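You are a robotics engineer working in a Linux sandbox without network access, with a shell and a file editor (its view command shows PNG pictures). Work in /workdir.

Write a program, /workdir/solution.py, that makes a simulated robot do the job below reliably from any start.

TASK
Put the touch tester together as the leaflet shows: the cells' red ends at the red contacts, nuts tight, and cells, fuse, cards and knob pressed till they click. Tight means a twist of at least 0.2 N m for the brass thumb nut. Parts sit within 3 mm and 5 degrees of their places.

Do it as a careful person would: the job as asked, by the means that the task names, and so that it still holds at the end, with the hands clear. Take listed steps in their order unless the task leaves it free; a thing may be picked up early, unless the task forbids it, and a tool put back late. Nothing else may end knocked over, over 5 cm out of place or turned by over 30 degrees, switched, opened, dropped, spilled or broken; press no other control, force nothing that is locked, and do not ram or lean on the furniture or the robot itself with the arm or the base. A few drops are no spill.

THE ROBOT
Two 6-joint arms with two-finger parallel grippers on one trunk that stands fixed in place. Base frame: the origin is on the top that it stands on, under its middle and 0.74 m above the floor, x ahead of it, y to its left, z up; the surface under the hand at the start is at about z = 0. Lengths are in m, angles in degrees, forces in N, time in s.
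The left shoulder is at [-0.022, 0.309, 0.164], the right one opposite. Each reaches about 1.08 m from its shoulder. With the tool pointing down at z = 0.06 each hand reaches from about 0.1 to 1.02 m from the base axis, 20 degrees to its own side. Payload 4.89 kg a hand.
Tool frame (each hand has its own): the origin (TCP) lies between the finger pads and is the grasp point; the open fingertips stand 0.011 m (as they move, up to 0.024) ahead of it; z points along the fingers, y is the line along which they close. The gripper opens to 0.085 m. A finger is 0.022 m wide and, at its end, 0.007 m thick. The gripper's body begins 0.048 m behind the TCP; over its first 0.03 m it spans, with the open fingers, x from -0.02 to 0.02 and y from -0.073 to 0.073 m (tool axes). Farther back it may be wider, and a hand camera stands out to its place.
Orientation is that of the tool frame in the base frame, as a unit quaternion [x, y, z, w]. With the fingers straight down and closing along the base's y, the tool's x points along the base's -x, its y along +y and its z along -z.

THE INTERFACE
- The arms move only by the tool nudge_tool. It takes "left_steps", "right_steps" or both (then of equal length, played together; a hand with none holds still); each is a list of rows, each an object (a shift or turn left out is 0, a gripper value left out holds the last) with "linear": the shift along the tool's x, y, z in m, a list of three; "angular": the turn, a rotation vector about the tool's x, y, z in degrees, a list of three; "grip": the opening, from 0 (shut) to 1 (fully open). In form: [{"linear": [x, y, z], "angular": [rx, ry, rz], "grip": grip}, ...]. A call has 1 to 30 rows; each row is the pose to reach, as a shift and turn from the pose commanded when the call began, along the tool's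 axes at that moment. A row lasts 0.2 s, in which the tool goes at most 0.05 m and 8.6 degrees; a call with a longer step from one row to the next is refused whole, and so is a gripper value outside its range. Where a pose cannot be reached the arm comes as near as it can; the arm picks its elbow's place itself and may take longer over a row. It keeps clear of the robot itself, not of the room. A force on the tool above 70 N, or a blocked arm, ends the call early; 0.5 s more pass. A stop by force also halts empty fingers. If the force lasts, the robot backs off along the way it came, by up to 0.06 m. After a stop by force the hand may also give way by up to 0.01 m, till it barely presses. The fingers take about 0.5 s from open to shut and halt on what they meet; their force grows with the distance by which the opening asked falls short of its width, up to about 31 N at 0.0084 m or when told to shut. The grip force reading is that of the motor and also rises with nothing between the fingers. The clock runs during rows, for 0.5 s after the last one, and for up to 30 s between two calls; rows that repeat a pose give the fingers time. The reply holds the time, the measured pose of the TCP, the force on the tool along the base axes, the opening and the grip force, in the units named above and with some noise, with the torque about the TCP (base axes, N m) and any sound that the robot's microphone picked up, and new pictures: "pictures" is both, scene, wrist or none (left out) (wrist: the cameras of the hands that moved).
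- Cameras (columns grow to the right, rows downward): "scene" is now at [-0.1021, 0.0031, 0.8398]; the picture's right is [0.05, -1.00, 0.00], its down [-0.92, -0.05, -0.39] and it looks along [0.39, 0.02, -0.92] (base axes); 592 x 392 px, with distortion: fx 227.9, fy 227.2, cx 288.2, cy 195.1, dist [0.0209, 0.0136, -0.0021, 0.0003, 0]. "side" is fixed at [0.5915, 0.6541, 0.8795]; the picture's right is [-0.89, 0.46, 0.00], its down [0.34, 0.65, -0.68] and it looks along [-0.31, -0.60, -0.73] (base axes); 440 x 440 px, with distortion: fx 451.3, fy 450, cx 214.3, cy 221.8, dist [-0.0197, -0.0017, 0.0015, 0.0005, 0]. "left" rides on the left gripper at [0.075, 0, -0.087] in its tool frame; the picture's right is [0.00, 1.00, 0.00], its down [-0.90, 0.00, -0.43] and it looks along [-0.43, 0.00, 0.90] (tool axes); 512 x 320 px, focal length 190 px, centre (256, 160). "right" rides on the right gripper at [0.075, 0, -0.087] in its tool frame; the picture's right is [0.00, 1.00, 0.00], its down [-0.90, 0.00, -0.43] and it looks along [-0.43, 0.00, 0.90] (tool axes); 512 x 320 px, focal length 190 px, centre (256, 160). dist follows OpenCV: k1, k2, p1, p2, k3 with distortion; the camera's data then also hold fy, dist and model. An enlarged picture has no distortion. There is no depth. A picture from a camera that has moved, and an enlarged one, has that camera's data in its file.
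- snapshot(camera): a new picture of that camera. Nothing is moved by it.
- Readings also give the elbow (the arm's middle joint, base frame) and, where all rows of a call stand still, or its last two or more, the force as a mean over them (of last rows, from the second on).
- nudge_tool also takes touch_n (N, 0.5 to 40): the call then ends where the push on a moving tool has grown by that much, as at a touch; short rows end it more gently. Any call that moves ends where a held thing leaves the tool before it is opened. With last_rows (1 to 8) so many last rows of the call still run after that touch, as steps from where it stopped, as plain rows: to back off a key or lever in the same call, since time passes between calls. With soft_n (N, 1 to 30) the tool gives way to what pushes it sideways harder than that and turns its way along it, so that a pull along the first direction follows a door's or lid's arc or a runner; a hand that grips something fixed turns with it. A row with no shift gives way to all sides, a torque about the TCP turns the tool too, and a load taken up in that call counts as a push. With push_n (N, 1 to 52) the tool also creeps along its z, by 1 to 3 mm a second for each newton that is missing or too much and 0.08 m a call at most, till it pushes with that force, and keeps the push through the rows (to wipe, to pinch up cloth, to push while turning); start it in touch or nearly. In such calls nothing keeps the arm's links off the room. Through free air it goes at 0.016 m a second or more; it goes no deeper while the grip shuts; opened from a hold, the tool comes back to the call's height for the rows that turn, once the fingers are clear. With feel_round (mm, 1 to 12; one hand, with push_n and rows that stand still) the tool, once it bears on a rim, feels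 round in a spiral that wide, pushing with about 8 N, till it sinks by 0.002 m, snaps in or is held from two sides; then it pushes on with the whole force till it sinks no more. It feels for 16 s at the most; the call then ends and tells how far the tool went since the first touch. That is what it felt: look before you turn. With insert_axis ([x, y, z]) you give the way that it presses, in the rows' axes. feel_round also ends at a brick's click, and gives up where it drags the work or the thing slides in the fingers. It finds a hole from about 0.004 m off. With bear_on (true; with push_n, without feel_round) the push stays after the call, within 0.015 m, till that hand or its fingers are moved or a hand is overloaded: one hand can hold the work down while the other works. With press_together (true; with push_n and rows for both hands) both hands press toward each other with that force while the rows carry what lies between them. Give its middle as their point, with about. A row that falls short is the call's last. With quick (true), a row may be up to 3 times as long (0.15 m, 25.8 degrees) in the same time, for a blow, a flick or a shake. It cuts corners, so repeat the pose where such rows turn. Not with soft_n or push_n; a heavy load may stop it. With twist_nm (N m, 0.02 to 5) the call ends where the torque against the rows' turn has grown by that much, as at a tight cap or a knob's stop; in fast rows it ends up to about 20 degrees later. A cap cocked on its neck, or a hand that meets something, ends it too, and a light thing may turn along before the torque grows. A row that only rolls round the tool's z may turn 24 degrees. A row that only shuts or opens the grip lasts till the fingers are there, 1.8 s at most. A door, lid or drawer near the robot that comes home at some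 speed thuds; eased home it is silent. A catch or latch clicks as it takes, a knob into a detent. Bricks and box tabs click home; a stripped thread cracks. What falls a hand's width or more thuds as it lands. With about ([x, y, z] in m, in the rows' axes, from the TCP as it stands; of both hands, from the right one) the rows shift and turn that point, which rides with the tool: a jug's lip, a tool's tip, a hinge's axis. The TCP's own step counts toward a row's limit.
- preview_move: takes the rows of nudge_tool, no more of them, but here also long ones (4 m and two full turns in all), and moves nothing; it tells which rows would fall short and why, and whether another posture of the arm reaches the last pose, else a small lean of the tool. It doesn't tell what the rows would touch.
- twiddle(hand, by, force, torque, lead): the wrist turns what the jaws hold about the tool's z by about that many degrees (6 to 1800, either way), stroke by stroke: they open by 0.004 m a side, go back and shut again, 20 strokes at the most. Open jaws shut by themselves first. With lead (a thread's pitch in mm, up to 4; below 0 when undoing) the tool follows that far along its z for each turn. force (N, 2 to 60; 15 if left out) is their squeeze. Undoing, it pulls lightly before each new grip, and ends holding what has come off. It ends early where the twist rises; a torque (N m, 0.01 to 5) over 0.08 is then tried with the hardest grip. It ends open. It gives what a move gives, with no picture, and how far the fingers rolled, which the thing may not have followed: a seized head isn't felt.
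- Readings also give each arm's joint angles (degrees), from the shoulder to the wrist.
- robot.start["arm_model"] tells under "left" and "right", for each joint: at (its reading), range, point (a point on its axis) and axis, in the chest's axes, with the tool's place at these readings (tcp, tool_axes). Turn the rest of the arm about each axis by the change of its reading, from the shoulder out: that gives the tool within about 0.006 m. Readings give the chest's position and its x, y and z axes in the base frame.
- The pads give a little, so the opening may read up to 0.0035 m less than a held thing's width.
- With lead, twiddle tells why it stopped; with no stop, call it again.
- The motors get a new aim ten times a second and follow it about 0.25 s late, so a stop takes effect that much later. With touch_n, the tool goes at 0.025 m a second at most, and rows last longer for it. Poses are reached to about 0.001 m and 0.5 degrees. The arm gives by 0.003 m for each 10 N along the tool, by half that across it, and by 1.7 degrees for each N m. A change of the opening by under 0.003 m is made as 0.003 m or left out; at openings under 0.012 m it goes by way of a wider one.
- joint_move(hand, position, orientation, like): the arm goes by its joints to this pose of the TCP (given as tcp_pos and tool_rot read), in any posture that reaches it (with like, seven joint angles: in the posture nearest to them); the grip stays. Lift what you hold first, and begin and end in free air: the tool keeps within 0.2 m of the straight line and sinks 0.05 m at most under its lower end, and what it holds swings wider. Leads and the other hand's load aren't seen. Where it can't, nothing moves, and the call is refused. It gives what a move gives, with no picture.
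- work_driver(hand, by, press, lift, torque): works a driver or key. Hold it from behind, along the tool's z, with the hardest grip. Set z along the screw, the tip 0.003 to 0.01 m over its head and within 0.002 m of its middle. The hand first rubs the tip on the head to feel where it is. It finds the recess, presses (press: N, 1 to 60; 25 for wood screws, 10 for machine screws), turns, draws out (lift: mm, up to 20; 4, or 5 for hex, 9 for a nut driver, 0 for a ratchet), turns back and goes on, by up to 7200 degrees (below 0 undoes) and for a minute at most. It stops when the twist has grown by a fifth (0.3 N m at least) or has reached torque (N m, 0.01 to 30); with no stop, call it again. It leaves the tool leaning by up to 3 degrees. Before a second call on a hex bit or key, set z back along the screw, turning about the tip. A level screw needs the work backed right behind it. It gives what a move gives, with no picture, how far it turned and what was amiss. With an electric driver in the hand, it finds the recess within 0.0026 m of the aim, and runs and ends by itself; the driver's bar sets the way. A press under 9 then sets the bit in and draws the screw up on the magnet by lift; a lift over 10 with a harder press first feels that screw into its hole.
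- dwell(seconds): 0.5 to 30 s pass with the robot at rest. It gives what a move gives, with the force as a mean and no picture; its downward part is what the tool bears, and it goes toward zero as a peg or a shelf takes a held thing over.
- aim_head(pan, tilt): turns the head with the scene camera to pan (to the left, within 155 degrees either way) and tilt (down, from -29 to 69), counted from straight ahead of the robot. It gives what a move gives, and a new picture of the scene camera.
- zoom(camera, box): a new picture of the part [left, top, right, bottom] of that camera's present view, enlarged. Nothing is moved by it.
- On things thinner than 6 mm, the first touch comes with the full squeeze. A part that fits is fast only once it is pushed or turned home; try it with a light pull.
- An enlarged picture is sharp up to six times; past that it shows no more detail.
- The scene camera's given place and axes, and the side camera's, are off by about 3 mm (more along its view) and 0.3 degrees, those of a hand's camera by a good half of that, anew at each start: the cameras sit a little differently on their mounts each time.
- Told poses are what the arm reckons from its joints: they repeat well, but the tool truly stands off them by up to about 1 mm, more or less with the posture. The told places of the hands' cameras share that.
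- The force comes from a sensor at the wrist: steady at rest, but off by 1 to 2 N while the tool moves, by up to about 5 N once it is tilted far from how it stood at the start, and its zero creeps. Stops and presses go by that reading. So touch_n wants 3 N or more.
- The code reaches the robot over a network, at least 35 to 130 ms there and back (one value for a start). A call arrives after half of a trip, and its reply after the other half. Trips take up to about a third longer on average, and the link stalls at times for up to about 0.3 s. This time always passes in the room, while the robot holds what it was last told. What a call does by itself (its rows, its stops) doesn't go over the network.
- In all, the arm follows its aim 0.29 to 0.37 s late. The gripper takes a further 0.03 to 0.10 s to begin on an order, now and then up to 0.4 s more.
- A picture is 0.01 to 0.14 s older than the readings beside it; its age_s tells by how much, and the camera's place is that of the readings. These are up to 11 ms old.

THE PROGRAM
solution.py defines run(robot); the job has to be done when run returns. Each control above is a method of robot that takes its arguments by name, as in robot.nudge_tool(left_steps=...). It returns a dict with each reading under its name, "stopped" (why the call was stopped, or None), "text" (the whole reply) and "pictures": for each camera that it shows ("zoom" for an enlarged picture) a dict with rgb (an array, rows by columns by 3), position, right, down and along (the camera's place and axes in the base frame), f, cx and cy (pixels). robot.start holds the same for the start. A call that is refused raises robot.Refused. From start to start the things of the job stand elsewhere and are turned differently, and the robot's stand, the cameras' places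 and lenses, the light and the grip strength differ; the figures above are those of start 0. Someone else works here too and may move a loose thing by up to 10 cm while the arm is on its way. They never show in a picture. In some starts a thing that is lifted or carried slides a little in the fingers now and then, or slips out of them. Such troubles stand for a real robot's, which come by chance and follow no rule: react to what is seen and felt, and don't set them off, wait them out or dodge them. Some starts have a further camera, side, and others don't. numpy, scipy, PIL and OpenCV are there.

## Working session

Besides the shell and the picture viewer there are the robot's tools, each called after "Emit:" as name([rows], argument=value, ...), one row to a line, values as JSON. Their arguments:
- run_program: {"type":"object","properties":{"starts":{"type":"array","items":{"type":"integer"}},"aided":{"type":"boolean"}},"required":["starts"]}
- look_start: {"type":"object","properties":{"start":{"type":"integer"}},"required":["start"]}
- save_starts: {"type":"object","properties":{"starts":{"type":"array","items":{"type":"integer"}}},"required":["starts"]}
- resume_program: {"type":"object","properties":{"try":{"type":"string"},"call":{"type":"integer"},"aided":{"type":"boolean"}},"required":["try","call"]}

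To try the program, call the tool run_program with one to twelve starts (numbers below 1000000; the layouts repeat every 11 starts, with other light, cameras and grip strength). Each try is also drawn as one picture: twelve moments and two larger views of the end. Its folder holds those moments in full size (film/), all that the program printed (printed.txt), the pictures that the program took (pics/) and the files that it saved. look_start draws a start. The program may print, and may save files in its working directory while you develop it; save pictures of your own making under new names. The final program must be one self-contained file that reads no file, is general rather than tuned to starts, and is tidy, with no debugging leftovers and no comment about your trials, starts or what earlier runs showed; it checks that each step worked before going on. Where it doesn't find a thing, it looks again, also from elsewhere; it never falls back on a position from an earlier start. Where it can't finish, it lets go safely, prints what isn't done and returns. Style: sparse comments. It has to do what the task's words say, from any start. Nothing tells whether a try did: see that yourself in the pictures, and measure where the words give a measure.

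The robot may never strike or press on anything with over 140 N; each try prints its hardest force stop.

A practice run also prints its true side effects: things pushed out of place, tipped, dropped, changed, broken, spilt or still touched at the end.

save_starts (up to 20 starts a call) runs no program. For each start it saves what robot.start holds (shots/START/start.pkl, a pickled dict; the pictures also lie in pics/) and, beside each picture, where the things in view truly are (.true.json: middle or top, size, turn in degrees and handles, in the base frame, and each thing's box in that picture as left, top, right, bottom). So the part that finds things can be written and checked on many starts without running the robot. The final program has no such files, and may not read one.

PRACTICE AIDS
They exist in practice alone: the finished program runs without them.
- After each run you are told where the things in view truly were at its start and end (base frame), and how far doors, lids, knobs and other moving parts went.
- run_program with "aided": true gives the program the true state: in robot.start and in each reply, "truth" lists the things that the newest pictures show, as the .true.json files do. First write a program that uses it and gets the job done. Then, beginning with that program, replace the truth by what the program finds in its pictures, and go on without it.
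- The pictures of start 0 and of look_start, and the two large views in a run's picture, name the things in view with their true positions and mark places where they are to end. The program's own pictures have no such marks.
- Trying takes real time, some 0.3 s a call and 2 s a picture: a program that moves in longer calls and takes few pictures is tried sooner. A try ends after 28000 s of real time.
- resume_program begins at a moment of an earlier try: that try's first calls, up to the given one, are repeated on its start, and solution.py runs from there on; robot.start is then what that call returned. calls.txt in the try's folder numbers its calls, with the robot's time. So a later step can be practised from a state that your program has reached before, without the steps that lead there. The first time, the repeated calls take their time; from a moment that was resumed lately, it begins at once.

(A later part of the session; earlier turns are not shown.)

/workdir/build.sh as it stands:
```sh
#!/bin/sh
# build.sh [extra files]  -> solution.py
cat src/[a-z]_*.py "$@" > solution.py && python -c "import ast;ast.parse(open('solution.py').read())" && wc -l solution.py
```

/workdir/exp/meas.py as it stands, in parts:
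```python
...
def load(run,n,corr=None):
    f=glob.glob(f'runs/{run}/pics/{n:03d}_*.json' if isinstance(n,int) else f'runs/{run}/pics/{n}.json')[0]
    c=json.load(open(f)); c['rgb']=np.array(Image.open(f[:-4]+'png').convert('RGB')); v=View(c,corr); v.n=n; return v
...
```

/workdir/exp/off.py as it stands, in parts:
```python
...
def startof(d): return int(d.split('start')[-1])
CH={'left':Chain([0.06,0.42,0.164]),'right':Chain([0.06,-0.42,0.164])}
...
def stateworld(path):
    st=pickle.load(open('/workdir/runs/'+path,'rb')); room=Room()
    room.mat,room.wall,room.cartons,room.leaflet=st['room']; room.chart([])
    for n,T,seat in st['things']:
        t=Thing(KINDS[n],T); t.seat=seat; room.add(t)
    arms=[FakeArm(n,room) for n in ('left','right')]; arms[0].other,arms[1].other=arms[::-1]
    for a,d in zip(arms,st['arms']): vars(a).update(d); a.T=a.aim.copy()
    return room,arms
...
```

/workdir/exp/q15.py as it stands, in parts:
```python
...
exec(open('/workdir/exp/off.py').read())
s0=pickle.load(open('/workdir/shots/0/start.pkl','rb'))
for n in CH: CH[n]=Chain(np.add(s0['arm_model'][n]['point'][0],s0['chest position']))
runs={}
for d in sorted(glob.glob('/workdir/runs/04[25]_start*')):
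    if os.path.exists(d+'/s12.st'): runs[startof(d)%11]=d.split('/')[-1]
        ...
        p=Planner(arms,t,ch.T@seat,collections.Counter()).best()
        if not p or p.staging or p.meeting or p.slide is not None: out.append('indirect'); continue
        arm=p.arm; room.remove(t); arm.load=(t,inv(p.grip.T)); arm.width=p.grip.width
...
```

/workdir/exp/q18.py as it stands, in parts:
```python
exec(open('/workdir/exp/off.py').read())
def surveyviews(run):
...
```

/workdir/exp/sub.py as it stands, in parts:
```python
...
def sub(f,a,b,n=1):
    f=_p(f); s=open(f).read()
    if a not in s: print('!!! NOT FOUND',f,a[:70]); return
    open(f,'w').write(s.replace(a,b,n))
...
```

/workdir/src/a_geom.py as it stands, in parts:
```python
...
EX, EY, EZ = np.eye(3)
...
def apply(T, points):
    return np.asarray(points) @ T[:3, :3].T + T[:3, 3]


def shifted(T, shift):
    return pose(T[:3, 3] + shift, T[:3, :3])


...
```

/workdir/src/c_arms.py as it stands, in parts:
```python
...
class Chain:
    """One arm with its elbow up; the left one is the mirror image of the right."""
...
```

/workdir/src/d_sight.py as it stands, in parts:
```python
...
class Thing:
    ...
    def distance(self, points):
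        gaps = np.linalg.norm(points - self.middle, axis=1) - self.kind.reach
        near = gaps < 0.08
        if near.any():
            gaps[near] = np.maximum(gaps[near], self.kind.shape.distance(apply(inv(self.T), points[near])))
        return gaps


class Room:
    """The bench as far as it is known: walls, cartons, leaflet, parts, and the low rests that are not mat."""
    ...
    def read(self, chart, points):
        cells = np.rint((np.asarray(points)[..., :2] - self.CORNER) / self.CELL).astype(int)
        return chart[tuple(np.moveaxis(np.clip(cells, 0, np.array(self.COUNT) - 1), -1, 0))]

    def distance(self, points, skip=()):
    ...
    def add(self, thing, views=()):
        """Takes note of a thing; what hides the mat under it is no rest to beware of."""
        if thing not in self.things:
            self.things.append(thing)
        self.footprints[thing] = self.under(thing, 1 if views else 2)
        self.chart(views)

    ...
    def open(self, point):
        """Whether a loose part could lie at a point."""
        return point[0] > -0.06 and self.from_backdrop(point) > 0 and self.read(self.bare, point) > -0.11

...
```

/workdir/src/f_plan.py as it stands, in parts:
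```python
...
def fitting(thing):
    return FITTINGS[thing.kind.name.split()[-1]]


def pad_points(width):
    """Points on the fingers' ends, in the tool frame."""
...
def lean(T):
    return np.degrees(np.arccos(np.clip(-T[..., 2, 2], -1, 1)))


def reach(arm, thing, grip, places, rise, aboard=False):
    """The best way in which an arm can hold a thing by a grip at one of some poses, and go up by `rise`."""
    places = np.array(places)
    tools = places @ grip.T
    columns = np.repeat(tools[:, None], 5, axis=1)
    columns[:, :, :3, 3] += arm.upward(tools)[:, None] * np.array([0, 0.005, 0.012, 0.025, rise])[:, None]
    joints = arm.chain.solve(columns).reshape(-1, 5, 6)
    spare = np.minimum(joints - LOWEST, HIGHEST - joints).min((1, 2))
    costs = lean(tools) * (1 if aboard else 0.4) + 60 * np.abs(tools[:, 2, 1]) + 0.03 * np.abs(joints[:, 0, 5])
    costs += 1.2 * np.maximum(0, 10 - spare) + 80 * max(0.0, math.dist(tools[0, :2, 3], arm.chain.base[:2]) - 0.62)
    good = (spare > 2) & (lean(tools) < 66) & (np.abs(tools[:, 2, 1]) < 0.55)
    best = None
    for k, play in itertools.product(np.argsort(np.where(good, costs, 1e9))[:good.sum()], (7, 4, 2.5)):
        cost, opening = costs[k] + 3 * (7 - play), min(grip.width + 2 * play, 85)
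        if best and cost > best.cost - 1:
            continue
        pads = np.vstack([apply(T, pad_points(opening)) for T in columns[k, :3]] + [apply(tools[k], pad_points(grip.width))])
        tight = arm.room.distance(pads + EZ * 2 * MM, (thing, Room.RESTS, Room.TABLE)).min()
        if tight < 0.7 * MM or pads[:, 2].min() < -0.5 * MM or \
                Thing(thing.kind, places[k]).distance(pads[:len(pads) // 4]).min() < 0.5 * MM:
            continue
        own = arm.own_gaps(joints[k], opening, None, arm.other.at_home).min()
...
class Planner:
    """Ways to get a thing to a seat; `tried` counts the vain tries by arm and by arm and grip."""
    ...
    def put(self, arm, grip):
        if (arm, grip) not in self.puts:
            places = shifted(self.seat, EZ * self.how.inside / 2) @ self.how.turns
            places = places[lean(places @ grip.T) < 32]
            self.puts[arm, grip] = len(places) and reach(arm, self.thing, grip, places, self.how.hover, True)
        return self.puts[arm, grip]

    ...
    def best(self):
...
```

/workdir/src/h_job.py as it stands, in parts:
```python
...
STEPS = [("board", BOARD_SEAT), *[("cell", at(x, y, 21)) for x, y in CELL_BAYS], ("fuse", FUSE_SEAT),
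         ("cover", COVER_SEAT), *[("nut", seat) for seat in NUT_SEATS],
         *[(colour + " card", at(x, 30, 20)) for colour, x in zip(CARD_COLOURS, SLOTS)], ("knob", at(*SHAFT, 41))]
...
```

```bash
cd /workdir && cat exp/sub.py && python - <<'E'
exec(open('/workdir/exp/sub.py').read())
sub(F,'''def reach(arm, thing, grip, places, rise, aboard=False):
    """The best way in which an arm can hold a thing by a grip at one of some poses, and go up by `rise`."""''',
'''def reach(arm, thing, grip, places, rise, aboard=False, plays=(7, 4, 2.5)):
    """The best way for an arm to hold a thing by a grip at one of some poses, open by one of `plays` and rise."""''')
sub(F,'''[:good.sum()], (7, 4, 2.5)):
        cost, opening = costs[k] + 3 * (7 - play),''','''[:good.sum()], plays):
        cost, opening = costs[k] + 3 * (plays[0] - play),''')
sub(F,'''reach(arm, self.thing, grip, places, self.how.hover, True)''','''reach(arm, self.thing, grip, places, self.how.hover, True, (4, 2.5))''')
E
cat > exp/q16.py <<'E'
# release openings and their true clearance at the seat, old and new
exec(open('/workdir/exp/off.py').read())
s0=pickle.load(open('/workdir/shots/0/start.pkl','rb'))
for n in CH: CH[n]=Chain(np.add(s0['arm_model'][n]['point'][0],s0['chest position']))
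runs={}
for d in sorted(glob.glob('/workdir/runs/04[25]_start*')):
    if os.path.exists(d+'/s12.st'): runs[startof(d)%11]=d.split('/')[-1]
_reach=reach; NEW=[0]
def reach(*a): return _reach(*a) if NEW[0] else _reach(*a[:6])
for L,run in sorted(runs.items()):
  for step in map(int,sys.argv[1:]):
    name,seat=STEPS[step]; out=[]
    for new in (0,1):
        NEW[0]=new
        room,arms=stateworld(f'{run}/s{max(step,1)}.st'); ch=[t for t in room.things if t.kind.name=='chassis'][0]
        for a in arms: a.T=a.aim=a.home.copy()
        ts=[t for t in room.things if t.kind.name==name and t.seat is None]
        t=ts[0]; how=fitting(t)
        pl=Planner(arms,t,ch.T@seat,collections.Counter()); p=pl.best()
        if not p or p.staging or p.slide is not None: out.append('indirect'); continue
        arm,grip=(p.arm.other,p.meeting) if p.meeting else (p.arm,p.grip)
        w=pl.put(arm,grip); T=shifted(w.T,-EZ*how.inside/2)
        cl=[room.distance(apply(T,pad_points(o)),(t,Room.RESTS,Room.TABLE)).min()*1000 for o in (grip.width,w.opening)]
        out.append(f'{arm.name[0]} w{grip.width} c{p.cost:.0f} lean {lean(w.T):.0f} play {(w.opening-grip.width)/2:.1f} clear {cl[0]:.1f}/{cl[1]:.1f}')
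    print(L,name,' | '.join(out),flush=True)
E
timeout 560 python exp/q16.py 1 2 3 4 5 8 10 11
```

```text
import glob as _g
def _p(f): return _g.glob('/workdir/src/'+f.replace('src/','')+'*')[0]
def sub(f,a,b,n=1):
    f=_p(f); s=open(f).read()
    if a not in s: print('!!! NOT FOUND',f,a[:70]); return
    open(f,'w').write(s.replace(a,b,n))
def between(f,a,b,new):
    f=_p(f); s=open(f).read()
    if a not in s or (b and b not in s[s.index(a):]): print('!!! NOT FOUND',f,a[:70]); return
    i=s.index(a); j=s.index(b,i) if b else len(s); open(f,'w').write(s[:i]+new+s[j:])
A,P,K,C,D,E_,F,G,H='a_','b_parts.py','b_partskinds','c_','d_','e_','f_','g_','h_'
0 cell r w18 c15 lean 0 play 7.0 clear 5.5/5.4 | r w18 c15 lean 0 play 4.0 clear 5.5/6.2
0 cell r w18 c19 lean 10 play 7.0 clear 3.1/5.4 | r w18 c19 lean 10 play 4.0 clear 3.1/6.2
0 fuse l w4.6 c75 lean 0 play 7.0 clear 3.8/-0.1 | l w4.6 c75 lean 0 play 4.0 clear 3.8/1.8
0 cover l w11.6 c11 lean 0 play 7.0 clear 11.6/12.1 | l w11.6 c11 lean 0 play 4.0 clear 11.6/11.8
0 nut l w25.4 c33 lean 20 play 7.0 clear 3.9/5.1 | l w25.4 c33 lean 20 play 4.0 clear 3.9/4.5
0 blue card r w8.1 c21 lean 0 play 7.0 clear 6.3/-0.6 | r w8.1 c13 lean 0 play 4.0 clear 6.3/2.3
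0 white card r w8.1 c10 lean 0 play 7.0 clear 6.3/-0.7 | r w8.1 c2 lean 0 play 4.0 clear 6.3/2.3
0 knob l w21.7 c53 lean 30 play 7.0 clear 3.7/3.3 | l w21.7 c52 lean 30 play 4.0 clear 5.9/6.4
1 cell r w18 c15 lean 0 play 7.0 clear 3.0/5.4 | r w18 c15 lean 0 play 4.0 clear 3.0/6.2
1 cell l w18 c38 lean 0 play 7.0 clear 3.0/5.4 | l w18 c38 lean 0 play 4.0 clear 3.0/6.2
1 fuse l w4.6 c35 lean 0 play 7.0 clear 3.8/-0.1 | l w4.6 c35 lean 0 play 4.0 clear 3.8/1.8
1 cover l w11.6 c39 lean 20 play 7.0 clear 11.6/12.0 | l w11.6 c39 lean 20 play 4.0 clear 11.6/11.8
1 nut l w25.4 c35 lean 20 play 7.0 clear 3.9/5.1 | l w25.4 c35 lean 20 play 4.0 clear 3.9/4.5
1 blue card r w8.1 c31 lean 10 play 7.0 clear 6.4/-0.6 | r w8.1 c23 lean 10 play 4.0 clear 6.4/2.4
1 white card r w8.1 c10 lean 0 play 7.0 clear 6.3/-0.7 | r w8.1 c2 lean 0 play 4.0 clear 6.3/2.3
1 knob l w21.7 c8 lean 0 play 7.0 clear 5.6/4.7 | l w21.7 c8 lean 0 play 4.0 clear 5.6/4.8
2 cell r w18 c86 lean 30 play 7.0 clear 5.5/5.4 | r w18 c86 lean 30 play 4.0 clear 5.5/6.2
2 cell r w18 c12 lean 0 play 7.0 clear 3.0/5.4 | r w18 c12 lean 0 play 4.0 clear 3.0/6.2
2 fuse r w4.6 c25 lean 0 play 7.0 clear 3.8/-0.1 | r w4.6 c26 lean 0 play 4.0 clear 3.8/1.8
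2 cover l w11.6 c10 lean 0 play 7.0 clear 11.6/12.1 | l w11.6 c10 lean 0 play 4.0 clear 11.6/11.8
2 nut l w25.4 c2 lean 0 play 7.0 clear 3.9/5.2 | l w25.4 c2 lean 0 play 4.0 clear 3.9/4.5
2 blue card r w8.1 c13 lean 0 play 7.0 clear 6.4/-0.6 | r w8.1 c6 lean 0 play 4.0 clear 6.4/2.4
2 white card r w8.1 c10 lean 0 play 7.0 clear 6.4/-0.6 | r w8.1 c2 lean 0 play 4.0 clear 6.4/2.4
2 knob r w21.7 c44 lean 0 play 7.0 clear 8.0/8.0 | r w21.7 c44 lean 0 play 4.0 clear 8.0/8.0
3 cell r w18 c87 lean 30 play 7.0 clear 5.5/5.4 | r w18 c87 lean 30 play 4.0 clear 5.5/6.2
3 cell r w18 c16 lean 0 play 7.0 clear 3.0/5.4 | r w18 c16 lean 0 play 4.0 clear 3.0/6.2
3 fuse l w4.6 c32 lean 0 play 7.0 clear 3.8/-0.1 | l w4.6 c32 lean 0 play 4.0 clear 3.8/1.8
3 cover l w11.6 c4 lean 0 play 7.0 clear 11.7/12.1 | l w11.6 c4 lean 0 play 4.0 clear 11.7/11.8
3 nut l w25.4 c25 lean 10 play 7.0 clear 4.0/5.3 | l w25.4 c25 lean 10 play 4.0 clear 4.0/4.6
3 blue card r w8.1 c14 lean 0 play 7.0 clear 6.4/-0.6 | r w8.1 c6 lean 0 play 4.0 clear 6.4/2.4
3 white card r w8.1 c10 lean 0 play 7.0 clear 6.4/-0.6 | r w8.1 c2 lean 0 play 4.0 clear 6.4/2.4
3 knob indirect | indirect
4 cell r w18 c5 lean 0 play 7.0 clear 3.0/5.4 | r w18 c5 lean 0 play 4.0 clear 3.0/6.2
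4 cell r w18 c52 lean 10 play 7.0 clear 5.6/5.4 | r w18 c52 lean 10 play 4.0 clear 5.6/6.2
4 fuse l w4.6 c40 lean 0 play 7.0 clear 3.8/-0.1 | l w4.6 c40 lean 0 play 4.0 clear 3.8/1.8
4 cover l w11.6 c44 lean 20 play 7.0 clear 11.6/12.0 | l w11.6 c44 lean 20 play 4.0 clear 11.6/11.8
4 nut l w25.4 c56 lean 30 play 7.0 clear 3.9/5.1 | l w25.4 c56 lean 30 play 4.0 clear 3.9/4.5
4 blue card r w8.1 c30 lean 10 play 7.0 clear 6.4/-0.7 | r w8.1 c22 lean 10 play 4.0 clear 6.4/2.3
4 white card r w8.1 c11 lean 0 play 7.0 clear 6.3/-0.6 | r w8.1 c2 lean 0 play 4.0 clear 6.3/2.3
4 knob l w21.7 c4 lean 0 play 7.0 clear 5.6/4.7 | l w21.7 c4 lean 0 play 4.0 clear 5.6/4.8
5 cell r w18 c7 lean 0 play 7.0 clear 3.0/5.4 | r w18 c7 lean 0 play 4.0 clear 3.0/6.2
5 cell r w18 c21 lean 10 play 7.0 clear 3.1/5.4 | r w18 c21 lean 10 play 4.0 clear 3.1/6.2
5 fuse l w4.6 c31 lean 0 play 7.0 clear 3.8/-0.1 | l w4.6 c31 lean 0 play 4.0 clear 3.8/1.8
5 cover r w11.6 c2 lean 0 play 7.0 clear 11.7/12.1 | r w11.6 c2 lean 0 play 4.0 clear 11.7/11.8
5 nut l w25.4 c38 lean 20 play 7.0 clear 3.9/5.1 | l w25.4 c38 lean 20 play 4.0 clear 3.9/4.5
5 blue card r w8.1 c14 lean 0 play 7.0 clear 6.4/-0.6 | r w8.1 c6 lean 0 play 4.0 clear 6.4/2.4
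5 white card r w8.1 c18 lean 0 play 7.0 clear 6.3/-0.7 | r w8.1 c10 lean 0 play 4.0 clear 6.3/2.3
5 knob r w21.7 c18 lean 0 play 7.0 clear 5.9/7.0 | r w21.7 c18 lean 0 play 4.0 clear 5.9/6.4
6 cell r w18 c7 lean 0 play 7.0 clear 3.0/5.4 | r w18 c7 lean 0 play 4.0 clear 3.0/6.2
6 cell r w18 c4 lean 0 play 7.0 clear 3.0/5.4 | r w18 c4 lean 0 play 4.0 clear 3.0/6.2
6 fuse l w4.6 c27 lean 0 play 7.0 clear 3.8/-0.1 | l w4.6 c27 lean 0 play 4.0 clear 3.8/1.8
6 cover l w11.6 c5 lean 0 play 7.0 clear 11.6/12.1 | l w11.6 c5 lean 0 play 4.0 clear 11.6/11.8
6 nut l w25.4 c19 lean 10 play 7.0 clear 4.0/5.3 | l w25.4 c19 lean 10 play 4.0 clear 4.0/4.6
6 blue card r w8.1 c19 lean 0 play 7.0 clear 6.4/-0.6 | r w8.1 c11 lean 0 play 4.0 clear 6.4/2.4
6 white card r w8.1 c10 lean 0 play 7.0 clear 6.4/-0.6 | r w8.1 c2 lean 0 play 4.0 clear 6.4/2.4
6 knob l w21.7 c68 lean 30 play 7.0 clear 2.6/1.4 | l w21.7 c68 lean 30 play 4.0 clear 2.6/1.6
7 cell r w18 c56 lean 20 play 7.0 clear 3.0/5.4 | r w18 c56 lean 20 play 4.0 clear 3.0/6.2
7 cell r w18 c45 lean 0 play 7.0 clear 5.5/5.4 | r w18 c44 lean 20 play 4.0 clear 3.0/6.2
7 fuse l w4.6 c94 lean 0 play 7.0 clear 3.8/-0.1 | l w4.6 c94 lean 0 play 4.0 clear 3.8/1.8
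7 cover l w11.6 c26 lean 10 play 7.0 clear 11.7/12.2 | l w11.6 c26 lean 10 play 4.0 clear 11.7/11.9
7 nut l w25.4 c18 lean 10 play 7.0 clear 4.0/5.3 | l w25.4 c18 lean 10 play 4.0 clear 4.0/4.6
7 blue card l w8.1 c13 lean 0 play 7.0 clear 6.4/-0.6 | l w8.1 c5 lean 0 play 4.0 clear 6.4/2.4
7 white card l w8.1 c10 lean 0 play 7.0 clear 6.4/-0.6 | l w8.1 c3 lean 0 play 4.0 clear 6.4/2.4
7 knob l w21.7 c1 lean 0 play 7.0 clear 5.6/4.7 | l w21.7 c1 lean 0 play 4.0 clear 5.6/4.8
8 cell r w18 c4 lean 0 play 7.0 clear 3.0/5.4 | r w18 c4 lean 0 play 4.0 clear 3.0/6.2
8 cell r w18 c5 lean 0 play 7.0 clear 3.0/5.4 | r w18 c5 lean 0 play 4.0 clear 3.0/6.2
8 fuse l w4.6 c25 lean 0 play 7.0 clear 3.8/-0.1 | l w4.6 c25 lean 0 play 4.0 clear 3.8/1.8
8 cover l w11.6 c53 lean 30 play 7.0 clear 11.7/12.1 | l w11.6 c53 lean 30 play 4.0 clear 11.7/11.8
8 nut r w25.4 c44 lean 20 play 7.0 clear 3.9/5.1 | r w25.4 c44 lean 20 play 4.0 clear 3.9/4.5
8 blue card r w8.1 c12 lean 0 play 7.0 clear 6.3/-0.7 | r w8.1 c4 lean 0 play 4.0 clear 6.3/2.3
8 white card r w8.1 c10 lean 0 play 7.0 clear 6.3/-0.7 | r w8.1 c2 lean 0 play 4.0 clear 6.3/2.3
8 knob r w21.7 c47 lean 0 play 7.0 clear 8.0/8.0 | r w21.7 c47 lean 0 play 4.0 clear 8.0/8.0
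9 cell r w18 c103 lean 10 play 7.0 clear 3.1/5.4 | r w18 c103 lean 10 play 4.0 clear 3.1/6.2
9 cell r w18 c10 lean 0 play 7.0 clear 3.0/5.4 | r w18 c10 lean 0 play 4.0 clear 3.0/6.2
9 fuse l w4.6 c31 lean 0 play 7.0 clear 3.8/-0.1 | l w4.6 c31 lean 0 play 4.0 clear 3.8/1.8
9 cover indirect | indirect
9 nut l w25.4 c3 lean 0 play 7.0 clear 3.9/5.2 | l w25.4 c3 lean 0 play 4.0 clear 3.9/4.5
9 blue card l w8.1 c12 lean 0 play 7.0 clear 6.3/-0.7 | l w8.1 c4 lean 0 play 4.0 clear 6.3/2.3
9 white card l w30 c32 lean 0 play 7.0 clear 8.9/10.5 | l w8.1 c25 lean 0 play 4.0 clear 6.4/2.4
9 knob l w21.7 c11 lean 0 play 7.0 clear 5.6/4.7 | l w21.7 c11 lean 0 play 4.0 clear 5.6/4.8
10 cell r w18 c11 lean 0 play 7.0 clear 3.0/5.5 | r w18 c11 lean 0 play 4.0 clear 3.0/6.2
10 cell r w18 c67 lean 10 play 7.0 clear 3.1/5.4 | r w18 c67 lean 10 play 4.0 clear 3.1/6.2
10 fuse r w4.6 c44 lean 0 play 7.0 clear 3.8/-0.1 | r w4.6 c44 lean 0 play 4.0 clear 3.8/1.8
10 cover r w11.6 c2 lean 0 play 7.0 clear 11.6/12.1 | r w11.6 c2 lean 0 play 4.0 clear 11.6/11.8
10 nut l w25.4 c48 lean 30 play 7.0 clear 3.9/5.1 | l w25.4 c48 lean 30 play 4.0 clear 3.9/4.5
10 blue card r w8.1 c28 lean 10 play 7.0 clear 6.3/-0.7 | r w8.1 c20 lean 10 play 4.0 clear 6.3/2.3
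10 white card r w8.1 c17 lean 0 play 7.0 clear 6.4/-0.6 | r w8.1 c9 lean 0 play 4.0 clear 6.4/2.4
10 knob l w21.7 c58 lean 30 play 7.0 clear 2.6/1.4 | l w21.7 c58 lean 30 play 4.0 clear 2.6/1.6
```

```bash
cd /workdir && ./build.sh && cp solution.py sol_072.py
```

```text
2576 solution.py
```

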